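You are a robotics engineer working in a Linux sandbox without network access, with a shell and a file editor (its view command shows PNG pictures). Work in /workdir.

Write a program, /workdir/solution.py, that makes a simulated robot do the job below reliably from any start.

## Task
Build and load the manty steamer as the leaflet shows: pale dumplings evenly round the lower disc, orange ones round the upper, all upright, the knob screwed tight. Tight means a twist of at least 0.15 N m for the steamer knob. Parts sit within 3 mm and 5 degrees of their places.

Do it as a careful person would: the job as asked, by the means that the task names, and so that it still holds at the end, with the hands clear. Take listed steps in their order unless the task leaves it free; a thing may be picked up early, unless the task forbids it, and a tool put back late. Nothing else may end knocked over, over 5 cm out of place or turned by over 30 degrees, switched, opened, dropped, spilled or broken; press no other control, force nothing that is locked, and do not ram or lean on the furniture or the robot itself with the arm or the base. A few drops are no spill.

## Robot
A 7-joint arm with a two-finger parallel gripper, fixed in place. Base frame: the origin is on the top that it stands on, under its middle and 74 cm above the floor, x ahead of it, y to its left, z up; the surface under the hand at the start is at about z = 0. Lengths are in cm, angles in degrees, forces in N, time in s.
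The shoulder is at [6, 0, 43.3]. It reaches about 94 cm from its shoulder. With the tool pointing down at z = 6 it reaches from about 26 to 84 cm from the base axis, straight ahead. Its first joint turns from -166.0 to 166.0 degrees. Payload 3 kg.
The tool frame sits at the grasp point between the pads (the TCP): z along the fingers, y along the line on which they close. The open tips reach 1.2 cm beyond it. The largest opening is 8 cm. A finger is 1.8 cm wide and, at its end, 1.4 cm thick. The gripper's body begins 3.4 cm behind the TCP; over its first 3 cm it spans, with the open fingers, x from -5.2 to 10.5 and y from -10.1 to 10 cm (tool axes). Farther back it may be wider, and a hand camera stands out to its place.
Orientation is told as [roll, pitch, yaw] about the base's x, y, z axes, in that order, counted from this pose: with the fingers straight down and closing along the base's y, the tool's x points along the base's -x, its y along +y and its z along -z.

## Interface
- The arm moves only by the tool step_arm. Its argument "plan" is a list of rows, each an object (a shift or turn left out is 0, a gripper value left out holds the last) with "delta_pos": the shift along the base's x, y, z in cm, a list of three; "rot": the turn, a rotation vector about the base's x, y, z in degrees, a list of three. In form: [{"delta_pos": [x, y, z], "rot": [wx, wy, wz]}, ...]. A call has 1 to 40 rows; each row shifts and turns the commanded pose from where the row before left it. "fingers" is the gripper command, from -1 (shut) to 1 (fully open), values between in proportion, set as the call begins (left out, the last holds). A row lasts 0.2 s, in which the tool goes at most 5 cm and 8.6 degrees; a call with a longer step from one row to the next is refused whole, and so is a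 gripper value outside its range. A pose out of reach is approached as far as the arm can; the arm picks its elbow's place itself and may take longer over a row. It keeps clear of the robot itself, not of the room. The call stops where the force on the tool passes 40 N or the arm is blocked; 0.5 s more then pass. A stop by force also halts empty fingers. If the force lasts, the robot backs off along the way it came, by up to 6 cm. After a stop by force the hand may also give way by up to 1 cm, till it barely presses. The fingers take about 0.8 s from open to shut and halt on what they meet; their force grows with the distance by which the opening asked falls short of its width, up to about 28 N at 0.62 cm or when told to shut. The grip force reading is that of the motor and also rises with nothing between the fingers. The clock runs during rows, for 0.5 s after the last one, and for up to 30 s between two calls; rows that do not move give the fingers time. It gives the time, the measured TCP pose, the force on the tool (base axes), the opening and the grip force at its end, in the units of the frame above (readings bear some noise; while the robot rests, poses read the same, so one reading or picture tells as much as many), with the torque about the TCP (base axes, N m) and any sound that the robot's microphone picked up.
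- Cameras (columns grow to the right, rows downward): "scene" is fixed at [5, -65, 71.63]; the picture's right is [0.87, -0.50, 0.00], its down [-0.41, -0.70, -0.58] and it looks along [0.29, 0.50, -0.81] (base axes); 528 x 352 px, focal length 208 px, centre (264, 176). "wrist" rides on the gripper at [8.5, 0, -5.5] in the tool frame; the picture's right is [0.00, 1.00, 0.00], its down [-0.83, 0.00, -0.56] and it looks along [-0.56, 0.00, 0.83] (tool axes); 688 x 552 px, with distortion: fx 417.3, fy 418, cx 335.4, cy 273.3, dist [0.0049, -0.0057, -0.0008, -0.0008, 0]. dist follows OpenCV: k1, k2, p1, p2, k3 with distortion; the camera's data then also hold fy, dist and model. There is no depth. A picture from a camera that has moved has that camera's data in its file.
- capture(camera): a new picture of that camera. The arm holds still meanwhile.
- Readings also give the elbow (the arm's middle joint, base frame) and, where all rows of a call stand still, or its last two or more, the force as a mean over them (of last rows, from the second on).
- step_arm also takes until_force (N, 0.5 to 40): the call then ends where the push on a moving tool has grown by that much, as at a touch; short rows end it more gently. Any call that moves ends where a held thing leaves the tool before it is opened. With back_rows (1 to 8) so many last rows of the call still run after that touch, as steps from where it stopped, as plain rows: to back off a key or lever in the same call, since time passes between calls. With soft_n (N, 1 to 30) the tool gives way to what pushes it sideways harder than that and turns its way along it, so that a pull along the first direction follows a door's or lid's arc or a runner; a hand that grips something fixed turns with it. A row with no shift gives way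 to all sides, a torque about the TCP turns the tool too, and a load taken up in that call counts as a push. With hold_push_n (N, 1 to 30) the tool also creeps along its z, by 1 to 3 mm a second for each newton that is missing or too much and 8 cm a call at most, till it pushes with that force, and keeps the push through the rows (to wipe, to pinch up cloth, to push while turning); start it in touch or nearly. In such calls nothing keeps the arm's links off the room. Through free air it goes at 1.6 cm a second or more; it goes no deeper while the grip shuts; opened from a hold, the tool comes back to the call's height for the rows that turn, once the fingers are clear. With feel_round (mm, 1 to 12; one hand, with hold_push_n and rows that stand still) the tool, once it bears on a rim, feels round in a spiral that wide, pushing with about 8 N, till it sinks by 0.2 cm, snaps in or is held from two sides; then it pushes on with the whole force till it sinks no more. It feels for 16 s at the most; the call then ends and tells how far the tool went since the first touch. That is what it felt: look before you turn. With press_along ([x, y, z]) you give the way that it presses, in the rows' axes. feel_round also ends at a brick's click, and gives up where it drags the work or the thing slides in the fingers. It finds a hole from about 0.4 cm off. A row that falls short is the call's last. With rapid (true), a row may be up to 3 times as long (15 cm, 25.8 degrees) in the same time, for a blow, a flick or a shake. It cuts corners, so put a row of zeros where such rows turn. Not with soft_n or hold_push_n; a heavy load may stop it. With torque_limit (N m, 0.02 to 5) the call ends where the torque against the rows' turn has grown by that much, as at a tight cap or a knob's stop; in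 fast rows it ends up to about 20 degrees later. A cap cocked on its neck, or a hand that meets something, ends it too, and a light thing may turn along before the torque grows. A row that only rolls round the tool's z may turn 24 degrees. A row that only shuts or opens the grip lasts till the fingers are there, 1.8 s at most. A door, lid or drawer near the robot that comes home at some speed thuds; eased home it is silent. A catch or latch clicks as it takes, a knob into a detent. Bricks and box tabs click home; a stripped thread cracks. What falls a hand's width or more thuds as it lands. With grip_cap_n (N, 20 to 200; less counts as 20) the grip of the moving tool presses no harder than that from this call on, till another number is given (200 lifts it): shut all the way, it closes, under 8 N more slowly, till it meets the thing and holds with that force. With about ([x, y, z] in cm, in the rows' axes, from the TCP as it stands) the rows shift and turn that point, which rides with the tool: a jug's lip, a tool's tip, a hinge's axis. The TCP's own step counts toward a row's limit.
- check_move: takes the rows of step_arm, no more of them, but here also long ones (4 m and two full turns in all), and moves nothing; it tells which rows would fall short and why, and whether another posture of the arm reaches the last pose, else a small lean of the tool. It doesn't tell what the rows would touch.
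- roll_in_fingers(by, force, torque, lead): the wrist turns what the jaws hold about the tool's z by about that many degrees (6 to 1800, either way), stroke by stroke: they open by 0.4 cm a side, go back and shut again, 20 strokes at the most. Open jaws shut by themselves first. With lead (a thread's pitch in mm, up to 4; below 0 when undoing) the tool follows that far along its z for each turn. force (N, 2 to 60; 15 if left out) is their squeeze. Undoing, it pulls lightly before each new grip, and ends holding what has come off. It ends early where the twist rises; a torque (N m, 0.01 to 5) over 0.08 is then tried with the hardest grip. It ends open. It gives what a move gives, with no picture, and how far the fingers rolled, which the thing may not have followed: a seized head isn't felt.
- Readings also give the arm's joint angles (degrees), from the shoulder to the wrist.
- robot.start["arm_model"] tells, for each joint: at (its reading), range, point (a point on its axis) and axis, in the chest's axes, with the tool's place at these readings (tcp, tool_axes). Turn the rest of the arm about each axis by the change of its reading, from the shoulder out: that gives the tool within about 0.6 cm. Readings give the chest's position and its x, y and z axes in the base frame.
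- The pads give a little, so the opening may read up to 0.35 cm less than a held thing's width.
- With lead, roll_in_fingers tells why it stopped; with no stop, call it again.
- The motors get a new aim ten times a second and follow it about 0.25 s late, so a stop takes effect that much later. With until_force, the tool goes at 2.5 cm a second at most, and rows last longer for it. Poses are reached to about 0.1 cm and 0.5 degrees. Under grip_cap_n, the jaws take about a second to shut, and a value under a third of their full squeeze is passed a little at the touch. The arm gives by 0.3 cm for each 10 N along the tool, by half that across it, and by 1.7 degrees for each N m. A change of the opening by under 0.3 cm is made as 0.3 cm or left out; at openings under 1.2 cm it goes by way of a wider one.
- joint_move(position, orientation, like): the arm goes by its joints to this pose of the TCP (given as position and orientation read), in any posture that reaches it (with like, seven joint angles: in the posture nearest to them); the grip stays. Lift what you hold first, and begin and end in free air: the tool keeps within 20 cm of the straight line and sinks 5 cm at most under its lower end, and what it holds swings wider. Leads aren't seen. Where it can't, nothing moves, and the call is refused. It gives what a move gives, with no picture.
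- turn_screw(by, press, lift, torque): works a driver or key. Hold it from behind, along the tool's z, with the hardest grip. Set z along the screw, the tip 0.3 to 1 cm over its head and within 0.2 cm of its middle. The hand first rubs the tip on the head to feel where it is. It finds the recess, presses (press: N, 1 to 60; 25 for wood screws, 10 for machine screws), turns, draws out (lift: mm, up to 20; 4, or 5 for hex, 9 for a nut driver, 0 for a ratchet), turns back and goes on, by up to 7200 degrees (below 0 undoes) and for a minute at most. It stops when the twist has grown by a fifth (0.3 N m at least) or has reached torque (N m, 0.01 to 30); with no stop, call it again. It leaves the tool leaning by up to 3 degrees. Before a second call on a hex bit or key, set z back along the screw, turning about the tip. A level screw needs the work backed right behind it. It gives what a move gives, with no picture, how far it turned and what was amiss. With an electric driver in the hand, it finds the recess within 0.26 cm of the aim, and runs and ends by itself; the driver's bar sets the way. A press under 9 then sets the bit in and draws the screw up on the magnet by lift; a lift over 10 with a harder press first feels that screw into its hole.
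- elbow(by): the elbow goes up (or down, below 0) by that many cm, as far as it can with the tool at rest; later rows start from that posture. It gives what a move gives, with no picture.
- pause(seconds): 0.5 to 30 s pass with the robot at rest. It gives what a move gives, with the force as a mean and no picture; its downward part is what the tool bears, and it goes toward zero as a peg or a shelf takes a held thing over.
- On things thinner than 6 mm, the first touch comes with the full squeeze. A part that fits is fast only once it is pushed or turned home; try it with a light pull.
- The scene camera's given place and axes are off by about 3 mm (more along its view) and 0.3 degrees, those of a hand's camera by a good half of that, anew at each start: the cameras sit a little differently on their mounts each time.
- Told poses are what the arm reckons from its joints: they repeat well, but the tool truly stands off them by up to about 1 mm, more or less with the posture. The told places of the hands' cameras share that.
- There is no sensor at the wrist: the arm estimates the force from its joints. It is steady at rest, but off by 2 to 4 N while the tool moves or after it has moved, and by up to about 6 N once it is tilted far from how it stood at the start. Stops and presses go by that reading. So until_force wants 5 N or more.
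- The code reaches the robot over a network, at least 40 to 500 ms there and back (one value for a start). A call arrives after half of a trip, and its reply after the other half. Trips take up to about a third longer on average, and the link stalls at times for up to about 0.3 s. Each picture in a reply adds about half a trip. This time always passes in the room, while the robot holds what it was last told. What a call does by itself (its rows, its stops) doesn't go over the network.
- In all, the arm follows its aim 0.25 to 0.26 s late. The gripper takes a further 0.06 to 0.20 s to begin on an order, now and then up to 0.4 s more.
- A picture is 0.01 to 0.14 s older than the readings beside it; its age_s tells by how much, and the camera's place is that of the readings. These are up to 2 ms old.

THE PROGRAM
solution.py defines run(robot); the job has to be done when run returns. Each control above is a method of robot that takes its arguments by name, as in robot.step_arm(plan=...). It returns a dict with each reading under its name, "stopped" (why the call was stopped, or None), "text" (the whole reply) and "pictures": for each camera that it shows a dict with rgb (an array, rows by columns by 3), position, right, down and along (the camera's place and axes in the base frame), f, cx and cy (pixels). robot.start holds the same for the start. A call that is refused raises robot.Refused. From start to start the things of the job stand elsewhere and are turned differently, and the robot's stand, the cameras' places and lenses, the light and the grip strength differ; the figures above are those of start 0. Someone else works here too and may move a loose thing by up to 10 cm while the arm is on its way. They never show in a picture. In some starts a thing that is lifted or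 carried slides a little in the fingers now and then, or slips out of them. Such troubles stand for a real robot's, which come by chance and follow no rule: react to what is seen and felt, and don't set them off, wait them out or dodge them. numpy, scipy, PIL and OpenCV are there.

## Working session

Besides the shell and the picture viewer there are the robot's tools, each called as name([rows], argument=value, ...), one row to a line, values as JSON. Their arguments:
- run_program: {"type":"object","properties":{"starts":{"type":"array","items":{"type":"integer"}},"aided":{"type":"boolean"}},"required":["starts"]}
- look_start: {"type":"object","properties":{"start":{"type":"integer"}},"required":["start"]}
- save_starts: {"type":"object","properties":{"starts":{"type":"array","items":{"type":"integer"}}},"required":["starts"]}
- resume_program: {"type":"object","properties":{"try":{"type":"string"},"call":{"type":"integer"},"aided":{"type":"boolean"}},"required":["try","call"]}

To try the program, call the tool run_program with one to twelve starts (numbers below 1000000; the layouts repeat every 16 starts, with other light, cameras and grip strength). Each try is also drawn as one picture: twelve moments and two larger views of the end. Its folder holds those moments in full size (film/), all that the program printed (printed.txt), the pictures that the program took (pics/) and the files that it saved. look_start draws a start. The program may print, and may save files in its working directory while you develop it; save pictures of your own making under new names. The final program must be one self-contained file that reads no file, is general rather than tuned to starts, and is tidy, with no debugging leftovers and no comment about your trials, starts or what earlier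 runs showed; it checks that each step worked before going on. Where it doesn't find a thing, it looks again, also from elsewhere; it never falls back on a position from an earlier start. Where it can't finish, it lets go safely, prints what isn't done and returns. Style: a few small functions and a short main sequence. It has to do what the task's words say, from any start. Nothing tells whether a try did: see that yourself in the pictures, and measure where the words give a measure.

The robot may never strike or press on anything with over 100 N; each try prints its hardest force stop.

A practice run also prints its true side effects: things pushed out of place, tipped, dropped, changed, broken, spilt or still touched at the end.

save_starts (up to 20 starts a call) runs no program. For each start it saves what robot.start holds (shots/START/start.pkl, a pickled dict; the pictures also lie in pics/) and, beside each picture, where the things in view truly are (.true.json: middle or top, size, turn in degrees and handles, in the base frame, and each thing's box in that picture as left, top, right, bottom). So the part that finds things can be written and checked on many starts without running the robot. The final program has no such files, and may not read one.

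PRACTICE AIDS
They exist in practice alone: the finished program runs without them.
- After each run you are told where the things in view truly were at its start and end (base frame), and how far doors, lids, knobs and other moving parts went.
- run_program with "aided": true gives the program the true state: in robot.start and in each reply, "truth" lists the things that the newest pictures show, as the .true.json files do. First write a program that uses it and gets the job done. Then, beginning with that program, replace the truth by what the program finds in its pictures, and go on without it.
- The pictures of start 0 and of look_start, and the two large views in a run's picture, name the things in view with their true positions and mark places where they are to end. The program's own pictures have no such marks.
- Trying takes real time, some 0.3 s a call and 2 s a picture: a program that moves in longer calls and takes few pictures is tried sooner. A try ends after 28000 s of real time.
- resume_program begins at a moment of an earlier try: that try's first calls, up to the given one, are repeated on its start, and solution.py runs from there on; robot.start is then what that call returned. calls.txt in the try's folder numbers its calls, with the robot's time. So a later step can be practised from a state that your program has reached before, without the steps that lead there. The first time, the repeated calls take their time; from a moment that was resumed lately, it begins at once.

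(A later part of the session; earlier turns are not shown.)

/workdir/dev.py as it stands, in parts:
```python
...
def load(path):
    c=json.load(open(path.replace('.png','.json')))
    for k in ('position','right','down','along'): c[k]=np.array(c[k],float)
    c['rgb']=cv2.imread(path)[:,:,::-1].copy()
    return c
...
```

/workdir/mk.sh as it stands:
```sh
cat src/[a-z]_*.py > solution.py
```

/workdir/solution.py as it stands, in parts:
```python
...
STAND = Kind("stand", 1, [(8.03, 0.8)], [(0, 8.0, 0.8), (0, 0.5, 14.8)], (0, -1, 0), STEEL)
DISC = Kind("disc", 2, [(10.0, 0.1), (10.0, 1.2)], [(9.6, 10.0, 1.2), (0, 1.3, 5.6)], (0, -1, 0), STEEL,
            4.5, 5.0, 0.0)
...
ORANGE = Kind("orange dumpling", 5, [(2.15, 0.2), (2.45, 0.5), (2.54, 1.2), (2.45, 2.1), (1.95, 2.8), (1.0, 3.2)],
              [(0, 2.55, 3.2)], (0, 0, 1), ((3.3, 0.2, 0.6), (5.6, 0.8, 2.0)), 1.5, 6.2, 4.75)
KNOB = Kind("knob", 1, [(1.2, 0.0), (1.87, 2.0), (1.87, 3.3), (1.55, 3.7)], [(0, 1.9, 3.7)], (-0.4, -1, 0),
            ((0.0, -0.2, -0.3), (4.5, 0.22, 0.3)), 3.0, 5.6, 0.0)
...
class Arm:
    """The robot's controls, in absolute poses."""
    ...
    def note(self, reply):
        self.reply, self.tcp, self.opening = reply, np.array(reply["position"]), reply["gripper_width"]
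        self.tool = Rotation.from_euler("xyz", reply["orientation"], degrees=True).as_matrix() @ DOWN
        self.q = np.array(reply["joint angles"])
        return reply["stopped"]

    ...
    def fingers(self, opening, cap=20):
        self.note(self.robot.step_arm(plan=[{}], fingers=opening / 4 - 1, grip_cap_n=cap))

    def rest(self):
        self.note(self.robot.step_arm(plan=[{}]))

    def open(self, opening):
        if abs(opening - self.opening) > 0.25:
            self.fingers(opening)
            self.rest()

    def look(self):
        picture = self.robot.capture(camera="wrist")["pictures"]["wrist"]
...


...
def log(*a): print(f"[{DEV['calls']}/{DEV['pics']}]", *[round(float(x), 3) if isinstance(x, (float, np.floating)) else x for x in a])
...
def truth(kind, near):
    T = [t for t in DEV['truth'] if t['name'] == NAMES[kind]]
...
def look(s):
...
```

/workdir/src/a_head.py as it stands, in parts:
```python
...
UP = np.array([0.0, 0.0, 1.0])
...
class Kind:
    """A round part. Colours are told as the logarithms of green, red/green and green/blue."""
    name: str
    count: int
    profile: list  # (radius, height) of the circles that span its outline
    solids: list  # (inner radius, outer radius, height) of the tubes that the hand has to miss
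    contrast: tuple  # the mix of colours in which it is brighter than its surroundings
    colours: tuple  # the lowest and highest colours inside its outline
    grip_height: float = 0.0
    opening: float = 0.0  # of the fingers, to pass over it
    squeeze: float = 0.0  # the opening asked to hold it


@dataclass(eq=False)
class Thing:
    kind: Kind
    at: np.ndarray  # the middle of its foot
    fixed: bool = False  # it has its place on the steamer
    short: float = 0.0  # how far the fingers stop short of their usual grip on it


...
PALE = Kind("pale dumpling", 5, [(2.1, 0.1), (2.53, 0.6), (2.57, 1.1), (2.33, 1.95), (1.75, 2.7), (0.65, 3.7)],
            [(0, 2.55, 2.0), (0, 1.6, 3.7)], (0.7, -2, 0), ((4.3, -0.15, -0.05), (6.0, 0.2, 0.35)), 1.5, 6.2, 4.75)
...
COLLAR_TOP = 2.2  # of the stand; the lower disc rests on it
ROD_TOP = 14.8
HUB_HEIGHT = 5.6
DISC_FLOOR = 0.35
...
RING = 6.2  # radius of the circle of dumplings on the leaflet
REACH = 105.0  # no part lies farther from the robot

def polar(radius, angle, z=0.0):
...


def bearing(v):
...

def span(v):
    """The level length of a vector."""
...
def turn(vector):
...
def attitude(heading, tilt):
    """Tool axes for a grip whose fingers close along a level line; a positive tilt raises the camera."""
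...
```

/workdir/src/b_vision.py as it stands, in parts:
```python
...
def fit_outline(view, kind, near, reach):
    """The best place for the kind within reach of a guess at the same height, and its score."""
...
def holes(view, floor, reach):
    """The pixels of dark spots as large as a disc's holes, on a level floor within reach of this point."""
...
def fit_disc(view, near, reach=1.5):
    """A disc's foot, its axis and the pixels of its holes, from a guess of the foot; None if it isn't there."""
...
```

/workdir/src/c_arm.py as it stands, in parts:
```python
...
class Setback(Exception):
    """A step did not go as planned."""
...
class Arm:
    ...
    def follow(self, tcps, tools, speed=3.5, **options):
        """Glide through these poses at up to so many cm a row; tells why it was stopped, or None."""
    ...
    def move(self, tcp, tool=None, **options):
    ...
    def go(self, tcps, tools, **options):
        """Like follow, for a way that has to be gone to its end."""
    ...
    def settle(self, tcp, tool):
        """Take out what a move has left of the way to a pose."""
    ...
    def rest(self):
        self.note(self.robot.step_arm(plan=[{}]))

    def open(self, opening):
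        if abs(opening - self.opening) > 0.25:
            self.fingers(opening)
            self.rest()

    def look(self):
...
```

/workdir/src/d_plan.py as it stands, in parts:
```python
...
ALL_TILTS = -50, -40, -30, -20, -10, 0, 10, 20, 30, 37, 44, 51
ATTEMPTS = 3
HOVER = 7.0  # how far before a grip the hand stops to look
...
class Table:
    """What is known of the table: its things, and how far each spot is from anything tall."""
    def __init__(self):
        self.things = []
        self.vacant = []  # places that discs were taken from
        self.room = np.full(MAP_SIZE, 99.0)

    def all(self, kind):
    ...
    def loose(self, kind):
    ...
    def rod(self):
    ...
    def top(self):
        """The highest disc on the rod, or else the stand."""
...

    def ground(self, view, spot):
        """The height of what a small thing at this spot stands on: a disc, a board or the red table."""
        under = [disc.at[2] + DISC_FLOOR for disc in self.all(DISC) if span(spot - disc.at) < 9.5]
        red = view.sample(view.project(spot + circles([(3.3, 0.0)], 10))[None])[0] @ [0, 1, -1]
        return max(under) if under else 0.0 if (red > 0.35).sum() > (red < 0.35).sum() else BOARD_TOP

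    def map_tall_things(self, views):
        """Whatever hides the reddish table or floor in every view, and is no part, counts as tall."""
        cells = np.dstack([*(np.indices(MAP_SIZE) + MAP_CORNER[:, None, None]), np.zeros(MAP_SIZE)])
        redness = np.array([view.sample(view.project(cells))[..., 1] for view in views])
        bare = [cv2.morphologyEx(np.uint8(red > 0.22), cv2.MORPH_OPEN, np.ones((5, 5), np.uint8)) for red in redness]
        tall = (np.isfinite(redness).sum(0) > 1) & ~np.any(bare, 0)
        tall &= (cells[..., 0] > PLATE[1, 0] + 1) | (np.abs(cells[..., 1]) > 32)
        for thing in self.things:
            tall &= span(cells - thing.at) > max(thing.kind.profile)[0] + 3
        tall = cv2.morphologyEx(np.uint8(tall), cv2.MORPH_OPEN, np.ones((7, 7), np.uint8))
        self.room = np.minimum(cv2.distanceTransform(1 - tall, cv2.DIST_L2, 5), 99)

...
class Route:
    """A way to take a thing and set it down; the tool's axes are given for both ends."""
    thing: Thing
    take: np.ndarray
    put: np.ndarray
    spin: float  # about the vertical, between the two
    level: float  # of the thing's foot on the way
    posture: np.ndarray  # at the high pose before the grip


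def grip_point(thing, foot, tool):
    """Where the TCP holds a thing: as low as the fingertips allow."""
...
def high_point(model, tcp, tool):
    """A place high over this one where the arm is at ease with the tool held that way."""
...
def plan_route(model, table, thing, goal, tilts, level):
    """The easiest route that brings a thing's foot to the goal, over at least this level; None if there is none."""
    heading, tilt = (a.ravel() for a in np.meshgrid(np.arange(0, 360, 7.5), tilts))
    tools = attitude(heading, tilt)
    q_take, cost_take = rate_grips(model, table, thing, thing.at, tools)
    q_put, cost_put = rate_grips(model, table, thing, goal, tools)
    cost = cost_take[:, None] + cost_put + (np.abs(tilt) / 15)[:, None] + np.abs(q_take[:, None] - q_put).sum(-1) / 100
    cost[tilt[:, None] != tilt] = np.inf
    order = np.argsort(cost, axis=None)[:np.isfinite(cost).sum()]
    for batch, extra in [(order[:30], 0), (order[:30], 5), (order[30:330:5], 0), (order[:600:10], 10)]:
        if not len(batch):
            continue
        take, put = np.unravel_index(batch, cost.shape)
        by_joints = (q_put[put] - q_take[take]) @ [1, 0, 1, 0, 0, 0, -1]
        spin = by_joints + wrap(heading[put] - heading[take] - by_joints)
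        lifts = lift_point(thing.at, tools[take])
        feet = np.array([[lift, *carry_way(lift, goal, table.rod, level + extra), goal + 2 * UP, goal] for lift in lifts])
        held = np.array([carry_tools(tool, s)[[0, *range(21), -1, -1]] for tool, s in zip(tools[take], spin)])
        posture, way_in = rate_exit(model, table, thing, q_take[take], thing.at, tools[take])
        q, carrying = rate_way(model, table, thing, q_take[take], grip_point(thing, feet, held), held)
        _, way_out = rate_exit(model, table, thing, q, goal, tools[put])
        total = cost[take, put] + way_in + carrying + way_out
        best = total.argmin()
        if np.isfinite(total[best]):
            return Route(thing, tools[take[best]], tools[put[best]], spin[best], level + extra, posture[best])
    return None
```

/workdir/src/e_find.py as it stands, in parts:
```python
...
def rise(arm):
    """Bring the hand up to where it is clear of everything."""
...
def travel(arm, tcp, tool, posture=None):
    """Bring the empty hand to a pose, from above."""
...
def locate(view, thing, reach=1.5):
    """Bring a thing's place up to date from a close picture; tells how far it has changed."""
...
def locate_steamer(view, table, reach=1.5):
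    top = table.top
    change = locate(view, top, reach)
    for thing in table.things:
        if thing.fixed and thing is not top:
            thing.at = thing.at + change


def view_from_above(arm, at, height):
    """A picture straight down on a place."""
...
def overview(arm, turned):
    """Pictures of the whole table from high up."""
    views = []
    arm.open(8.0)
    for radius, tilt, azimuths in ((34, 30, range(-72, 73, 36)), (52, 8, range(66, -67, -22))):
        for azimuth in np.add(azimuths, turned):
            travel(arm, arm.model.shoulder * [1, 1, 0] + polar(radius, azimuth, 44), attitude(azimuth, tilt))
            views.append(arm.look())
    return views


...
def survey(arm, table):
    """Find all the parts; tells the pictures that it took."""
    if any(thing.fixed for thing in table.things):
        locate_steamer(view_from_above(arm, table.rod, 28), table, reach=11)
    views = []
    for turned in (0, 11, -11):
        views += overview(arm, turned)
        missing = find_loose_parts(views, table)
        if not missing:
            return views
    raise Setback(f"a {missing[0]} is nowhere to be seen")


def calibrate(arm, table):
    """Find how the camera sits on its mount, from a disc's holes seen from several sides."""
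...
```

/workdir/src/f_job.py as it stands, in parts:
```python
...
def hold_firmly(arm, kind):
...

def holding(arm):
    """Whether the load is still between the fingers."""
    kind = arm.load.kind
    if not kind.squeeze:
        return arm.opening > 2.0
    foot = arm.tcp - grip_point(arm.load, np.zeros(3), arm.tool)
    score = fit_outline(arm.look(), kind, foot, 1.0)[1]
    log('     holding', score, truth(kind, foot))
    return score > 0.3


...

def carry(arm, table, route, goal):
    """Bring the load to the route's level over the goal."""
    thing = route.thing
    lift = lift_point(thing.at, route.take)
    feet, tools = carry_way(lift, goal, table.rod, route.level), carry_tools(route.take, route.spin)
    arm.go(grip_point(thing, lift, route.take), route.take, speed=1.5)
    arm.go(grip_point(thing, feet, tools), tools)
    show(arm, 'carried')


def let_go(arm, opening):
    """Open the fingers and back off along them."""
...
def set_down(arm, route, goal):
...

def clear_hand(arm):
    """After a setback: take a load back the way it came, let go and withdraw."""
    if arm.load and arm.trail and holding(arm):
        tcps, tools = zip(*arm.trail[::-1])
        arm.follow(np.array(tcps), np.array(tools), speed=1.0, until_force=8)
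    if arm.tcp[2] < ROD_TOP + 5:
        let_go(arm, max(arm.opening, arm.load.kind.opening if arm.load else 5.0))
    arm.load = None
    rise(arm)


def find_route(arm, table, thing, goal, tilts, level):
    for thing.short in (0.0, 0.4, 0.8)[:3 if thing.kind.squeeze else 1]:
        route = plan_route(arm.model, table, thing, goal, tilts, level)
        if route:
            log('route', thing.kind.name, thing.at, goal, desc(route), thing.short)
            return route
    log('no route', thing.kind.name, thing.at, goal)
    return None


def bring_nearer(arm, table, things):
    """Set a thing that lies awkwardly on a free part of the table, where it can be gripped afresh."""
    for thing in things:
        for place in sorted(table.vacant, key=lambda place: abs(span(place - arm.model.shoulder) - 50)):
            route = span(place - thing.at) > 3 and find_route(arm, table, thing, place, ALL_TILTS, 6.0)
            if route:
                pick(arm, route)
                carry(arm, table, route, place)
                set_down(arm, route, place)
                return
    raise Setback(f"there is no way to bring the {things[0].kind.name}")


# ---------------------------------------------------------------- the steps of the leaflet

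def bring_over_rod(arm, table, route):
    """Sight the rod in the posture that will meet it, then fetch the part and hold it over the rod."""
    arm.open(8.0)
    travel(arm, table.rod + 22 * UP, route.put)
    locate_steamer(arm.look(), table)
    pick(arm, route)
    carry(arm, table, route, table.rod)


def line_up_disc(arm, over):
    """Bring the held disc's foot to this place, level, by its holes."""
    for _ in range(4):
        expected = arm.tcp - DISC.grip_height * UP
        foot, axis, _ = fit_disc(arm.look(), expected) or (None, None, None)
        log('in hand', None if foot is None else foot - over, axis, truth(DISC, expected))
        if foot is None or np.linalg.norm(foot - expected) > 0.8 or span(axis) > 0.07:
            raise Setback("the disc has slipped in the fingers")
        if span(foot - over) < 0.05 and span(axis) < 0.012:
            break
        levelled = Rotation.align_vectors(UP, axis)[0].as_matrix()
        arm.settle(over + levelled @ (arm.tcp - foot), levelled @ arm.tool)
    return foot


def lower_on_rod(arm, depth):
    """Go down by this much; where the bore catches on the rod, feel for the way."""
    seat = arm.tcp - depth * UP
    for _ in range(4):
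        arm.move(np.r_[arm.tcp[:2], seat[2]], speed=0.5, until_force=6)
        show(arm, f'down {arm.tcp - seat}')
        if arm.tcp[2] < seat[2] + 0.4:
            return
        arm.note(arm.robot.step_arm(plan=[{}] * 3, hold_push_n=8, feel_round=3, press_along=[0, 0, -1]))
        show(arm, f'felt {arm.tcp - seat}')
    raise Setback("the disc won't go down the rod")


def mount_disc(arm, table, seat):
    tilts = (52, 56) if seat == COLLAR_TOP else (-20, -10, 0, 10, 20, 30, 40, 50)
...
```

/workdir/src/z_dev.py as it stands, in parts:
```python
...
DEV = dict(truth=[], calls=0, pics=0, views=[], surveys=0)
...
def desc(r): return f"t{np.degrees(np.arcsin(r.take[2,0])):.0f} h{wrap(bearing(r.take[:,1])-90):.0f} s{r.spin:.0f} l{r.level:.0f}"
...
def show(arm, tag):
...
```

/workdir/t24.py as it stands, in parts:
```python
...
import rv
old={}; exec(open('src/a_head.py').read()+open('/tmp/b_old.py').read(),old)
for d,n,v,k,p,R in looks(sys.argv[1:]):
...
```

```bash
cd /workdir && tail -12 runs/018_start6/calls.txt | cut -c1-200; cat > exp1.py <<'EOF'
def _run(robot):
    arm = Arm(robot)
    g = np.array([56.6, -18.8, 14])
    def st(tag):
        arm.look(); log(tag, arm.reply['stopped'], 'z', arm.tcp[2], 'knob', truth(KNOB, g), 'stand', truth(STAND, g), 'or', truth(ORANGE, np.array([62, -21, 0.])), 'disc', truth(DISC, g))
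    st('begin')
    for tq in (0.25, 0.3, 0.4, 0.5, 0.7, 1.0):
        arm.note(robot.roll_in_fingers(by=90, force=20, torque=tq, lead=1.25))
        st(f'tq {tq}')
EOF
cat src/[a-z]_*.py exp1.py > solution.py
```

```text
490 822.1 s step_arm
491 822.2 s capture
492 825.3 s step_arm
493 825.5 s capture
494 891.0 s roll_in_fingers
495 891.2 s capture
496 959.2 s roll_in_fingers
497 959.4 s capture
498 1000.6 s roll_in_fingers
499 1000.8 s capture
500 1003.1 s step_arm
501 1004.9 s step_arm
```

resume_program(try="runs/018_start6", call=498, aided=true)

```text
start 6: the program ran to its end; ended at 1094 s after 13 calls; force stops 0; side effects: none; picture: runs/019_start6/film.png
truly, at the start (base frame, cm): steamer stand middle [56.6, -18.9, 7.4], turned -59.0 degrees; steamer disc middle [38.9, 0.0, 2.8], turned -74.0 degrees; meat dumpling middle [20.2, -18.1, 3.1], turned -49.0 degrees; meat dumpling middle [25.6, -24.8, 3.1], turned 1.0 degrees; meat dumpling middle [31.5, -31.2, 3.1], turned 51.0 degrees; meat dumpling middle [28.4, -16.8, 3.1], turned 101.0 degrees; meat dumpling middle [34.0, -23.4, 3.1], turned 151.0 degrees; steamer disc middle [81.2, -32.5, 2.8], turned -49.0 degrees; pumpkin dumpling middle [57.2, -42.8, 2.8], turned -59.0 degrees; pumpkin dumpling middle [61.5, -50.2, 2.8], turned -9.0 degrees; pumpkin dumpling middle [66.3, -57.5, 2.8], turned 41.0 degrees; pumpkin dumpling middle [65.5, -42.8, 2.8], turned 91.0 degrees; pumpkin dumpling middle [69.9, -50.2, 2.8], turned 141.0 degrees; steamer knob middle [47.9, -36.2, 1.9], turned -64.0 degrees; steamer leaflet middle [76.7, 2.8, 13.3], turned -45.0 degrees; meat dumpling board middle [28.4, -22.4, 0.6], turned -49.0 degrees
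truly, at the end (base frame, cm): steamer disc middle [56.4, -18.9, 5.0], turned -110.0 degrees; meat dumpling middle [55.4, -25.0, 4.4], turned -21.0 degrees; meat dumpling middle [50.3, -19.9, 4.4], turned -14.0 degrees; steamer disc middle [56.4, -18.9, 10.6], turned -9.0 degrees; pumpkin dumpling middle [61.8, -21.7, 9.7], turned -48.0 degrees; pumpkin dumpling middle [55.4, -25.0, 9.7], turned 60.0 degrees; pumpkin dumpling middle [50.3, -19.9, 9.7], turned 118.0 degrees; pumpkin dumpling middle [60.7, -14.4, 9.7], turned 62.0 degrees; pumpkin dumpling middle [53.6, -13.5, 9.7], turned 159.0 degrees; steamer knob middle [56.4, -18.9, 15.2], turned -79.0 degrees; steamer leaflet middle [76.7, 2.8, 13.3], turned -45.0 degrees; meat dumpling board middle [28.4, -22.4, 0.6], turned -49.0 degrees; pumpkin dumpling board middle [64.6, -48.4, 0.6], turned -59.0 degrees
```

```bash
cd /workdir && grep -v "^$" runs/019_start6/printed.txt | cut -c1-260
```

```text
[1/1] begin the twist at the wrist rose to the torque asked for z 16.62 knob [ 56.6 -18.8  13.4   0.  -58. ] stand [ 56.6 -18.8   0.    0.  -59. ] or [ 62.4 -21.    8.1   0.  -42. ] disc [  56.6  -18.8    2.2    0.  -103. ]
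[2/1]       > roll_in_fingers the twist at the wrist rose to the torque asked for ['fingers rolled: 1.0', 'strokes: 2']
[3/2] tq 0.25 the twist at the wrist rose to the torque asked for z 16.61 knob [ 56.6 -18.8  13.4   0.  -55. ] stand [ 56.6 -18.8   0.    0.  -59. ] or [ 62.4 -21.    8.1   0.  -42. ] disc [  56.6  -18.8    2.2    0.  -103. ]
[4/2]       > roll_in_fingers the twist at the wrist rose to the torque asked for ['fingers rolled: 1.0', 'strokes: 2']
[5/3] tq 0.3 the twist at the wrist rose to the torque asked for z 16.59 knob [ 56.6 -18.8  13.4   0.  -66. ] stand [ 56.6 -18.8   0.    0.  -59. ] or [ 62.4 -21.    8.1   0.  -42. ] disc [  56.6  -18.8    2.2    0.  -103. ]
[6/3]       > roll_in_fingers the twist at the wrist rose to the torque asked for ['fingers rolled: 1.0', 'strokes: 2']
[7/4] tq 0.4 the twist at the wrist rose to the torque asked for z 16.58 knob [ 56.6 -18.8  13.4   0.  -69. ] stand [ 56.6 -18.8   0.    0.  -59. ] or [ 62.4 -21.    8.1   0.  -42. ] disc [  56.6  -18.8    2.2    0.  -103. ]
[8/4]       > roll_in_fingers the twist at the wrist rose to the torque asked for ['fingers rolled: 43.0', 'strokes: 2']
[9/5] tq 0.5 the twist at the wrist rose to the torque asked for z 16.57 knob [ 56.6 -18.8  13.4   0.  -70. ] stand [ 56.6 -18.8   0.    0.  -59. ] or [ 62.4 -21.    8.1   0.  -42. ] disc [  56.6  -18.8    2.2    0.  -103. ]
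[10/5]       > roll_in_fingers None ['fingers rolled: 90.0', 'strokes: 2']
[11/6] tq 0.7 None z 16.58 knob [ 56.5 -18.8  13.4   0.  -74. ] stand [ 56.5 -18.8   0.    0.  -61. ] or [ 62.2 -21.2   8.1   0.  -44. ] disc [  56.6  -18.8    2.2    0.  -105. ]
[12/6]       > roll_in_fingers None ['fingers rolled: 90.0', 'strokes: 2']
[13/7] tq 1.0 None z 16.73 knob [ 56.4 -18.9  13.4   0.  -79. ] stand [ 56.4 -18.9   0.    0.  -65. ] or [ 61.8 -21.7   8.1   0.  -48. ] disc [  56.4  -18.9    2.2    0.  -110. ]
```

```bash
cd /workdir && cat > exp1.py <<'EOF'
def _run(robot):
    arm = Arm(robot)
    g = np.array([56.6, -18.8, 14])
    def st(tag):
        M = arm.reply['moment']; arm.look(); log(tag, arm.reply['stopped'], 'yaw', arm.reply['orientation'][2], 'Mz', M[2], 'g', arm.reply['grasp_force'], 'knob', truth(KNOB, g)[4], 'stand', truth(STAND, g)[4], 'disc', truth(DISC, g)[4])
    st('begin')
    arm.fingers(0, cap=200); arm.rest(); st('closed')
    for k in range(6):
        arm.note(robot.step_arm(plan=[{'rot': [0, 0, 2 if k < 4 else 12]}, {}, {}])); st('undo')
    for k in range(28):
        arm.note(robot.step_arm(plan=[{'rot': [0, 0, -2.5]}, {}, {}])); st('do')
    arm.open(5.6); st('open')
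EOF
cat src/[a-z]_*.py exp1.py > solution.py
```

```text
(no output)
```

resume_program(try="runs/018_start6", call=498, aided=true)

```text
start 6: the program ran to its end; ended at 1001 s after 1 calls; force stops 0; side effects: none; picture: runs/020_start6/film.png
truly, at the start (base frame, cm): steamer stand middle [56.6, -18.9, 7.4], turned -59.0 degrees; steamer disc middle [38.9, 0.0, 2.8], turned -74.0 degrees; meat dumpling middle [20.2, -18.1, 3.1], turned -49.0 degrees; meat dumpling middle [25.6, -24.8, 3.1], turned 1.0 degrees; meat dumpling middle [31.5, -31.2, 3.1], turned 51.0 degrees; meat dumpling middle [28.4, -16.8, 3.1], turned 101.0 degrees; meat dumpling middle [34.0, -23.4, 3.1], turned 151.0 degrees; steamer disc middle [81.2, -32.5, 2.8], turned -49.0 degrees; pumpkin dumpling middle [57.2, -42.8, 2.8], turned -59.0 degrees; pumpkin dumpling middle [61.5, -50.2, 2.8], turned -9.0 degrees; pumpkin dumpling middle [66.3, -57.5, 2.8], turned 41.0 degrees; pumpkin dumpling middle [65.5, -42.8, 2.8], turned 91.0 degrees; pumpkin dumpling middle [69.9, -50.2, 2.8], turned 141.0 degrees; steamer knob middle [47.9, -36.2, 1.9], turned -64.0 degrees; steamer leaflet middle [76.7, 2.8, 13.3], turned -45.0 degrees; meat dumpling board middle [28.4, -22.4, 0.6], turned -49.0 degrees
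truly, at the end (base frame, cm): steamer disc middle [56.6, -18.8, 5.0], turned -103.0 degrees; meat dumpling middle [56.4, -25.0, 4.4], turned -14.0 degrees; meat dumpling middle [50.7, -20.5, 4.4], turned -8.0 degrees; steamer disc middle [56.7, -18.8, 10.6], turned -3.0 degrees; pumpkin dumpling middle [62.4, -21.0, 9.7], turned -42.0 degrees; pumpkin dumpling middle [56.3, -25.0, 9.7], turned 67.0 degrees; pumpkin dumpling middle [50.6, -20.5, 9.7], turned 124.0 degrees; pumpkin dumpling middle [60.5, -13.8, 9.7], turned 69.0 degrees; pumpkin dumpling middle [53.3, -13.7, 9.7], turned 165.0 degrees; steamer knob middle [56.6, -18.8, 15.2], turned -58.0 degrees; steamer leaflet middle [76.7, 2.8, 13.3], turned -45.0 degrees; meat dumpling board middle [28.4, -22.4, 0.6], turned -49.0 degrees; pumpkin dumpling board middle [64.6, -48.4, 0.6], turned -59.0 degrees
```

```bash
cd /workdir && grep -v "^$" runs/020_start6/printed.txt | cut -c1-200
```

```text
[1/1] EXC Traceback (most recent call last):
  File "solution.py", line 1057, in run
    try: _run(Spy(robot))
         ~~~~^^^^^^^^^^^^
  File "solution.py", line 1066, in _run
    st('begin')
    ~~^^^^^^^^^
  File "solution.py", line 1065, in st
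    M = arm.reply['moment']; arm.look(); log(tag, arm.reply['stopped'], 'yaw', arm.reply['orientation'][2], 'Mz', M[2], 'g', arm.reply['grasp_force'], 'knob', truth(KNOB, g)[4], 'stand', truth(STAND, 
                                                                                                                                                                                           ~~~~~~~~~~~~~
TypeError: 'NoneType' object is not subscriptable
```

```bash
cd /workdir && sed -i "s/truth(KNOB, g)\[4\], 'stand', truth(STAND, g)\[4\], 'disc', truth(DISC, g)\[4\]/[(t['name'][8:], t['yaw']) for t in DEV['truth'] if t['name'][8:] in ('knob', 'stand', 'disc')]/" exp1.py && cat src/[a-z]_*.py exp1.py > solution.py
```

```text
(no output)
```

resume_program(try="runs/018_start6", call=498, aided=true)

```text
start 6: the program ran to its end; ended at 1057 s after 75 calls; force stops 0; side effects: none; picture: runs/021_start6/film.png
truly, at the start (base frame, cm): steamer stand middle [56.6, -18.9, 7.4], turned -59.0 degrees; steamer disc middle [38.9, 0.0, 2.8], turned -74.0 degrees; meat dumpling middle [20.2, -18.1, 3.1], turned -49.0 degrees; meat dumpling middle [25.6, -24.8, 3.1], turned 1.0 degrees; meat dumpling middle [31.5, -31.2, 3.1], turned 51.0 degrees; meat dumpling middle [28.4, -16.8, 3.1], turned 101.0 degrees; meat dumpling middle [34.0, -23.4, 3.1], turned 151.0 degrees; steamer disc middle [81.2, -32.5, 2.8], turned -49.0 degrees; pumpkin dumpling middle [57.2, -42.8, 2.8], turned -59.0 degrees; pumpkin dumpling middle [61.5, -50.2, 2.8], turned -9.0 degrees; pumpkin dumpling middle [66.3, -57.5, 2.8], turned 41.0 degrees; pumpkin dumpling middle [65.5, -42.8, 2.8], turned 91.0 degrees; pumpkin dumpling middle [69.9, -50.2, 2.8], turned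 141.0 degrees; steamer knob middle [47.9, -36.2, 1.9], turned -64.0 degrees; steamer leaflet middle [76.7, 2.8, 13.3], turned -45.0 degrees; meat dumpling board middle [28.4, -22.4, 0.6], turned -49.0 degrees
truly, at the end (base frame, cm): steamer disc middle [56.6, -18.8, 5.0], turned -112.0 degrees; meat dumpling middle [55.4, -24.8, 4.4], turned -22.0 degrees; meat dumpling middle [50.4, -19.6, 4.4], turned -16.0 degrees; steamer disc middle [56.6, -18.7, 10.6], turned -11.0 degrees; pumpkin dumpling middle [62.0, -21.8, 9.7], turned -50.0 degrees; pumpkin dumpling middle [55.4, -24.8, 9.7], turned 59.0 degrees; pumpkin dumpling middle [50.3, -19.5, 9.7], turned 116.0 degrees; pumpkin dumpling middle [61.1, -14.4, 9.7], turned 60.0 degrees; pumpkin dumpling middle [53.9, -13.2, 9.7], turned 157.0 degrees; steamer knob middle [56.5, -18.8, 15.2], turned -84.0 degrees; steamer leaflet middle [76.7, 2.8, 13.3], turned -45.0 degrees; meat dumpling board middle [28.4, -22.4, 0.6], turned -49.0 degrees; pumpkin dumpling board middle [64.6, -48.4, 0.6], turned -59.0 degrees
```

```bash
cd /workdir && grep -v "^$" runs/021_start6/printed.txt | cut -c1-200
```

```text
[1/1] begin the twist at the wrist rose to the torque asked for yaw -13.3 Mz -0.11 g 0.1 knob [('disc', -103.0), ('disc', -3.0), ('knob', -58.0)]
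[4/2] closed None yaw -13.3 Mz -0.22 g 43.9 knob [('disc', -103.0), ('disc', -3.0), ('knob', -58.0)]
[6/3] undo None yaw -11.5 Mz -0.23 g 44.0 knob [('disc', -103.0), ('disc', -3.0), ('knob', -56.0)]
[8/4] undo None yaw -9.6 Mz -0.3 g 44.3 knob [('disc', -103.0), ('disc', -3.0), ('knob', -55.0)]
[10/5] undo None yaw -7.6 Mz -0.16 g 43.7 knob [('disc', -103.0), ('disc', -3.0), ('knob', -53.0)]
[12/6] undo None yaw -5.6 Mz -0.12 g 43.4 knob [('disc', -103.0), ('disc', -3.0), ('knob', -51.0)]
[14/7] undo None yaw 6.8 Mz 0.05 g 43.9 knob [('disc', -103.0), ('disc', -3.0), ('knob', -38.0)]
[16/8] undo None yaw 18.7 Mz -0.06 g 43.2 knob [('disc', -103.0), ('disc', -3.0), ('knob', -26.0)]
[18/9] do None yaw 16.2 Mz -0.14 g 43.5 knob [('disc', -103.0), ('disc', -3.0), ('knob', -29.0)]
[20/10] do None yaw 13.8 Mz -0.05 g 43.4 knob [('disc', -103.0), ('disc', -3.0), ('knob', -31.0)]
[22/11] do None yaw 11.4 Mz -0.08 g 43.7 knob [('disc', -103.0), ('disc', -3.0), ('knob', -34.0)]
[24/12] do None yaw 8.7 Mz -0.12 g 43.5 knob [('disc', -103.0), ('disc', -3.0), ('knob', -36.0)]
[26/13] do None yaw 6.4 Mz -0.08 g 44.1 knob [('disc', -103.0), ('disc', -3.0), ('knob', -39.0)]
[28/14] do None yaw 3.8 Mz -0.14 g 43.1 knob [('disc', -103.0), ('disc', -3.0), ('knob', -41.0)]
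[30/15] do None yaw 1.5 Mz -0.12 g 43.2 knob [('disc', -103.0), ('disc', -3.0), ('knob', -44.0)]
[32/16] do None yaw -1.0 Mz -0.1 g 43.4 knob [('disc', -103.0), ('disc', -3.0), ('knob', -46.0)]
[34/17] do None yaw -3.5 Mz -0.07 g 44.0 knob [('disc', -103.0), ('disc', -3.0), ('knob', -49.0)]
[36/18] do None yaw -6.0 Mz -0.07 g 43.7 knob [('disc', -103.0), ('disc', -3.0), ('knob', -51.0)]
[38/19] do None yaw -8.3 Mz 0.07 g 43.9 knob [('disc', -103.0), ('disc', -3.0), ('knob', -53.0)]
[40/20] do None yaw -10.9 Mz -0.13 g 43.3 knob [('disc', -103.0), ('disc', -3.0), ('knob', -56.0)]
[42/21] do None yaw -13.3 Mz -0.14 g 43.7 knob [('disc', -103.0), ('disc', -3.0), ('knob', -58.0)]
[44/22] do None yaw -15.9 Mz 0.03 g 43.6 knob [('disc', -103.0), ('disc', -3.0), ('knob', -61.0)]
[46/23] do None yaw -18.2 Mz -0.01 g 43.5 knob [('disc', -103.0), ('disc', -3.0), ('knob', -63.0)]
[48/24] do None yaw -20.6 Mz 0.01 g 43.8 knob [('disc', -103.0), ('disc', -3.0), ('knob', -65.0)]
[50/25] do None yaw -23.0 Mz 0.1 g 43.4 knob [('disc', -104.0), ('disc', -3.0), ('knob', -68.0)]
[52/26] do None yaw -25.5 Mz 0.19 g 43.7 knob [('disc', -104.0), ('disc', -3.0), ('knob', -70.0)]
[54/27] do None yaw -27.9 Mz 0.58 g 43.6 knob [('disc', -104.0), ('disc', -3.0), ('knob', -72.0)]
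[56/28] do None yaw -30.1 Mz 0.34 g 43.9 knob [('disc', -105.0), ('disc', -4.0), ('knob', -74.0)]
[58/29] do None yaw -32.9 Mz 0.55 g 43.6 knob [('disc', -107.0), ('disc', -6.0), ('knob', -76.0)]
[60/30] do None yaw -35.4 Mz 0.45 g 43.2 knob [('disc', -108.0), ('disc', -7.0), ('knob', -78.0)]
[62/31] do None yaw -38.0 Mz 0.26 g 43.0 knob [('disc', -109.0), ('disc', -8.0), ('knob', -79.0)]
[64/32] do None yaw -40.6 Mz -0.05 g 42.6 knob [('disc', -109.0), ('disc', -8.0), ('knob', -80.0)]
[66/33] do None yaw -43.1 Mz 0.28 g 42.4 knob [('disc', -109.0), ('disc', -8.0), ('knob', -80.0)]
[68/34] do None yaw -45.4 Mz 0.33 g 41.5 knob [('disc', -110.0), ('disc', -9.0), ('knob', -81.0)]
[70/35] do None yaw -47.7 Mz 0.18 g 41.2 knob [('disc', -110.0), ('disc', -10.0), ('knob', -82.0)]
[72/36] do None yaw -50.2 Mz 0.32 g 41.2 knob [('disc', -112.0), ('disc', -11.0), ('knob', -83.0)]
[75/37] open None yaw -51.4 Mz -0.15 g 0.1 knob [('disc', -112.0), ('disc', -11.0), ('knob', -84.0)]
```

```bash
cd /workdir && python3 - <<'EOF'
def sub(p,a,b,n=1):
    s=open(p).read(); assert s.count(a)>=1,(p,a); open(p,'w').write(s.replace(a,b))
p='src/f_job.py'; s=open(p).read()
a=s.index('# ---------------------------------------------------------------- the steps of the leaflet')
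s=s[:a]+'''# ---------------------------------------------------------------- the steps of the leaflet

def bring_over_rod(arm, table, route):
    """Sight the rod in the posture that will meet it, then fetch the part and hold it over the rod."""
    arm.open(8.0)
    travel(arm, table.rod + 22 * UP, route.put)
    locate_steamer(arm.look(), table)
    pick(arm, route)
    carry(arm, table, route, table.rod)


def line_up_disc(arm, over):
    """Bring the held disc's foot to this place, level, by its holes."""
    for _ in range(5):
        expected = arm.tcp - DISC.grip_height * UP
        foot, axis, _ = fit_disc(arm.look(), expected) or (None, None, None)
        log('in hand', None if foot is None else foot - over, axis, truth(DISC, expected))
        if foot is None or np.linalg.norm(foot - expected) > 0.8 or span(axis) > 0.07:
            break
        if span(foot - over) < 0.07 and span(axis) < 0.015:
            return foot
        levelled = Rotation.align_vectors(UP, axis)[0].as_matrix()
        arm.settle(over + levelled @ (arm.tcp - foot), levelled @ arm.tool)
    raise Setback("the disc has slipped in the fingers")


def lower_on_rod(arm, depth):
    """Go down by this much; where the bore catches on the rod, feel for the way."""
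    seat = arm.tcp[2] - depth
    for _ in range(4):
        arm.move(np.r_[arm.tcp[:2], seat], speed=min(0.5, depth / 6), until_force=6)
        show(arm, f'down {arm.tcp[2] - seat:.2f}')
        if arm.tcp[2] < seat + 0.35:
            return
        arm.note(arm.robot.step_arm(plan=[{}] * 3, hold_push_n=8, feel_round=3, press_along=[0, 0, -1]))
        show(arm, f'felt {arm.tcp[2] - seat:.2f}')
    raise Setback(f"the {arm.load.kind.name} won't go down the rod")


def mount_disc(arm, table, seat):
    if table.top.at[2] >= seat:
        return
    tilts = (52, 56) if seat == COLLAR_TOP else (-20, -10, 0, 10, 20, 30, 40, 50)
    food = np.mean([thing.at for thing in table.all(PALE if seat == COLLAR_TOP else ORANGE)], 0)
    discs = sorted(table.loose(DISC), key=lambda disc: span(disc.at - food))
    route = choose_route(arm, table, [(disc, table.rod + seat * UP) for disc in discs], tilts, ROD_TOP + 1.2)
    disc = route.thing
    bring_over_rod(arm, table, route)
    foot = line_up_disc(arm, table.rod + (ROD_TOP + 0.6) * UP)
    lower_on_rod(arm, foot[2] - seat)
    table.vacant.append(disc.at)
    disc.at = table.rod + seat * UP
    table.close_stack()
    let_go(arm, DISC.opening)
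    locate(arm.look(), disc)


def ring_errands(arm, table, kind):
    """Each dumpling that is out of place with each slot that is free for it, the handiest pair first."""
    shoulder, dumplings = arm.model.shoulder, table.all(kind)
    slots = table.top.at + polar(RING, table.phase + 72 * np.arange(5), DISC_FLOOR)
    misses = np.array([span(slots - thing.at) for thing in dumplings])
    log('RING', kind.name, misses.min(1), [span(truth(kind, t.at)[:3] - slots + table.top.at - truth(DISC, table.top.at)[:3]).min().round(2).item() for t in dumplings if t.at[2] > 2 and truth(kind, t.at) is not None and truth(DISC, table.top.at) is not None])
    stray = sorted(np.flatnonzero(misses.min(1) > SLACK), key=lambda i: span(dumplings[i].at - shoulder))
    empty = sorted(np.flatnonzero(misses.min(0) > SLACK), key=lambda j: -span(slots[j] - shoulder))
    pairs = [((misses[i, j] > 3, abs(a - b), abs(span(dumplings[i].at - shoulder) - 50)), dumplings[i], slots[j])
             for a, i in enumerate(stray) for b, j in enumerate(empty) if np.delete(misses[:, j], i).min() > 5.3]
    return [dumplings[i] for i in stray], [pair[1:] for pair in sorted(pairs, key=lambda pair: pair[0])]


def load_disc(arm, table, kind):
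    for _ in range(3 * kind.count):
        if not table.loose(kind):
            return
        view = view_from_above(arm, table.rod, table.top.at[2] + 16)
        locate_steamer(view, table)
        for thing in filter(table.on_steamer, table.all(kind)):
            locate(view, thing)
        stray, errands = ring_errands(arm, table, kind)
        if not stray:
            return
        route = find_route(arm, table, errands, ALL_TILTS, max(6.0, table.top.at[2] + 2.5))
        if route is None:
            bring_nearer(arm, table, stray)
            continue
        pick(arm, route)
        carry(arm, table, route, route.goal)
        view = arm.look()
        log('     held', in_hand(arm, view), arm.reply['grasp_force'], truth(kind, arm.tcp) is not None and truth(kind, arm.tcp) - [*(arm.tcp - grip_point(arm.load, np.zeros(3), arm.tool)), 0, 0])
        seen = fit_disc(view, table.top.at)
        set_down(arm, route, route.goal + (seen[0] - table.top.at if seen else 0) * np.array([1, 1, 0]))
    raise Setback(f"the {kind.name}s won't stay in their places")


def mount_knob(arm, table):
    knob = table.all(KNOB)[0]
    if knob.fixed:
        return
    route = choose_route(arm, table, [(knob, table.rod + ROD_TOP * UP)], (0,), ROD_TOP + 1.2)
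    bring_over_rod(arm, table, route)
    arm.settle(grip_point(knob, table.rod + (ROD_TOP + 0.5) * UP, route.put), route.put)
    log('     held', in_hand(arm, arm.look()), truth(KNOB, arm.tcp), table.rod, truth(STAND, table.rod))
    lower_on_rod(arm, 0.5 + KNOB_SLIDE)
    arm.load, knob.at = None, table.rod + (COLLAR_TOP + 2 * HUB_HEIGHT) * UP
    table.close_stack()
    arm.roll(720)
    let_go(arm, KNOB.opening)


def turn_home(arm):
    """Turn the knob in small steps with the hardest grip; tells whether its twist has risen enough."""
    def twist_after_step():
        arm.go(arm.tcp, turn(-3 * UP) @ arm.tool)
        return np.mean([arm.rest()["moment"][2] for _ in range(6)])
    free = (twist_after_step() + twist_after_step()) / 2
    hold_firmly(arm, KNOB)
    tw = []
    for _ in range(10):
        tw.append(twist_after_step() - free); arm.look()
        log('     twist', tw[-1], free, [(t['name'][8:], t['yaw']) for t in DEV['truth'] if t['name'][8:] in ('knob', 'disc')])
        if tw[-1] > TWIST: break
    tight = tw[-1] > TWIST
    arm.open(KNOB.opening)
    return tight


def tighten_knob(arm, table):
    knob = table.all(KNOB)[0]
    tool = attitude(bearing(knob.at - arm.model.shoulder), 0)
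    arm.open(KNOB.opening)
    travel(arm, grip_point(knob, knob.at, tool) + HOVER * UP, tool)
    locate_steamer(arm.look(), table)
    arm.go(grip_point(knob, knob.at, tool) + 0.2 * UP, tool, speed=1.0, until_force=8)
    tight = any(arm.roll(1800) and turn_home(arm) for _ in range(4))
    let_go(arm, KNOB.opening)
    view = arm.look()
    locate_steamer(view, table)
    at, score = fit_outline(view, KNOB, knob.at, 1.0)
    log('KNOB', tight, at - knob.at, score, truth(KNOB, knob.at))
    if not tight or span(at - knob.at) > 0.3:
        raise Setback("the knob isn't home")


STEPS = [("lower disc", mount_disc, COLLAR_TOP), ("pale dumplings", load_disc, PALE),
         ("upper disc", mount_disc, COLLAR_TOP + HUB_HEIGHT), ("orange dumplings", load_disc, ORANGE),
         ("knob on the rod", mount_knob), ("knob tight", tighten_knob)]


def run(robot):
    arm, table, undone = Arm(robot), Table(), STEPS
    for _ in range(ATTEMPTS):
        try:
            views = survey(arm, table)
            if not arm.mount.any():
                table.map_tall_things(views)
                table.phase = bearing(table.rod - arm.model.shoulder)
                calibrate(arm, table)
            for number, (_, step, *details) in enumerate(STEPS):
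                undone = STEPS[number:]
                step(arm, table, *details)
            rise(arm)
            print("The steamer is built and loaded, and its knob is tight.")
            return
        except (Setback, robot.Refused) as setback:
            print(f"Setback: {setback}")
            log('SETBACK', setback)
            clear_hand(arm)
    print("Not done:", ", ".join(name for name, *_ in undone))


'''
a=s.index('def holding(arm)'); b=s.index('def carry(')
s=s[:a]+'''def in_hand(arm, view):
    """How far the load has moved in the fingers, and how clearly it shows."""
    foot = arm.tcp - grip_point(arm.load, np.zeros(3), arm.tool)
    at, score = fit_outline(view, arm.load.kind, foot, 1.0)
    return at - foot, score


def holding(arm):
    """Whether the load is still between the fingers."""
    if not arm.load.kind.squeeze:
        return arm.opening > 2.0
    score = in_hand(arm, arm.look())[1]
    log('     holding', score, truth(arm.load.kind, arm.tcp))
    return score > 0.25


def pick(arm, route):
    thing, tool = route.thing, route.take
    arm.open(thing.kind.opening)
    travel(arm, grip_point(thing, thing.at, tool) - HOVER * tool[:, 2], tool, route.posture)
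    if span(locate(arm.look(), thing)) > 1.0:
        raise Setback(f"the {thing.kind.name} has been moved")
    grip = grip_point(thing, thing.at, tool)
    arm.go(grip - 4 * tool[:, 2], tool)
    arm.go(grip, tool, speed=1.0, until_force=8)
    arm.settle(grip, tool)
    (hold_softly if thing.kind.squeeze else hold_firmly)(arm, thing.kind)
    arm.load, arm.trail = thing, []
    show(arm, 'closed')


'''+s[b:]
a=s.index('def clear_hand(arm)'); b=s.index('# ---------------------------------------------------------------- the steps of the leaflet')
s=s[:a]+'''def clear_hand(arm):
    """After a setback: take a load back the way it came, let go and withdraw."""
    if arm.load and arm.trail and holding(arm):
        tcps, tools = zip(*arm.trail[::-1])
        arm.follow(np.array(tcps), np.array(tools), speed=1.0, until_force=8)
    if arm.tcp[2] < ROD_TOP + 5:
        arm.open(max(arm.opening, arm.load.kind.opening if arm.load else 5.0))
        arm.move(arm.tcp - HOVER * arm.tool[:, 2], speed=2.0)
    arm.load = None
    arm.move(high_point(arm.model, arm.tcp, arm.tool))


def find_route(arm, table, errands, tilts, level):
    """A route for the first of these pairs of a thing and its goal that has one; None if none has."""
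    for thing, goal in errands:
        for thing.short in (0.0, 0.4, 0.8)[:3 if thing.kind.squeeze else 1]:
            route = plan_route(arm.model, table, thing, goal, tilts, level)
            if route:
                log('route', thing.kind.name, thing.at, goal, desc(route), thing.short)
                return route
        log('no route', thing.kind.name, thing.at, goal)
    return None


def bring_nearer(arm, table, things):
    """Set one of these things, which lie awkwardly, on a free part of the table, where it can be gripped afresh."""
    places = sorted(table.vacant, key=lambda place: abs(span(place - arm.model.shoulder) - 50))
    errands = [(thing, place) for thing in things for place in places
               if min(span(place - other.at) - other.kind.radius for other in table.things) > thing.kind.radius + 1]
    route = find_route(arm, table, errands, ALL_TILTS, 6.0)
    if route is None:
        raise Setback(f"there is no way to bring the {things[0].kind.name}")
    pick(arm, route)
    carry(arm, table, route, route.goal)
    set_down(arm, route, route.goal)


def choose_route(arm, table, errands, tilts, level):
    """Like find_route, but a thing is first brought nearer where there is none."""
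    for _ in range(2):
        route = find_route(arm, table, errands, tilts, level)
        if route:
            return route
        bring_nearer(arm, table, [thing for thing, _ in errands])
    raise Setback(f"there is no way to bring the {errands[0][0].kind.name}")


'''+s[b:]
s=s.replace('''    thing = route.thing
    grip = grip_point(thing, goal, route.put)
''','''    thing = route.thing
    grip = grip_point(thing, goal, route.put)
''')
open(p,'w').write(s)

sub('src/d_plan.py','''    thing: Thing
    take: np.ndarray''','''    thing: Thing
    goal: np.ndarray
    take: np.ndarray''')
sub('src/d_plan.py','return Route(thing, tools','return Route(thing, goal, tools')
sub('src/d_plan.py','''    def ground(self''','''    def on_steamer(self, thing):
        return thing.kind is STAND or span(thing.at - self.rod) < 10 and thing.at[2] >= COLLAR_TOP

    def close_stack(self):
        """A part has gone on the rod: all that is on the steamer by now stays as it is."""
        for thing in self.things:
            thing.fixed = self.on_steamer(thing)

    def ground(self''')
sub('src/d_plan.py',"max(thing.kind.profile)[0] + 3","thing.kind.radius + 3")
sub('src/d_plan.py',"        self.vacant = []  # places that discs were taken from\n","        self.vacant = []  # places that discs were taken from\n        self.phase = 0.0  # the bearing of the rings' first slot\n")
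sub('src/d_plan.py',"ATTEMPTS = 3","ATTEMPTS = 4")
sub('src/e_find.py','''    top = table.top
    change = locate(view, top, reach)
    for thing in table.things:
        if thing.fixed and thing is not top:
            thing.at = thing.at + change
''','''    others = [thing for thing in table.things if table.on_steamer(thing) and thing is not table.top]
    change = locate(view, table.top, reach)
    for thing in others:
        thing.at = thing.at + change
''')
sub('src/e_find.py','''    if any(thing.fixed for thing in table.things):
        locate_steamer(view_from_above(arm, table.rod, 28), table, reach=11)
    views = []
''','''    views = []
    if any(thing.fixed for thing in table.things):
        views.append(view_from_above(arm, table.rod, 28))
        locate_steamer(views[0], table, reach=11)
''')
sub('src/a_head.py','''    squeeze: float = 0.0  # the opening asked to hold it
''','''    squeeze: float = 0.0  # the opening asked to hold it

    @property
    def radius(self):
        return max(self.profile)[0]
''')
sub('src/a_head.py',"# it has its place on the steamer","# it has its place on the steamer for good")
sub('src/a_head.py','''REACH = 105.0''','''SLACK = 0.22  # a dumpling that is farther from its slot is set again
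KNOB_SLIDE = 0.72  # how far the knob goes down the rod before its thread bites
PITCH = 1.25  # of the thread, in mm
TWIST = 0.27  # N m, that the knob is tightened to
REACH = 105.0''')
sub('src/c_arm.py','''        self.note(self.robot.step_arm(plan=[{}]))
''','''        self.note(self.robot.step_arm(plan=[{}]))
        return self.reply

    def roll(self, angle):
        """Screw on what is between the fingers; tells why it was stopped, or None."""
        return self.note(self.robot.roll_in_fingers(by=angle, force=20, torque=0.25, lead=PITCH))
''')
EOF
sh mk.sh; python3 -c "import solution"
```

```text
(no output)
```

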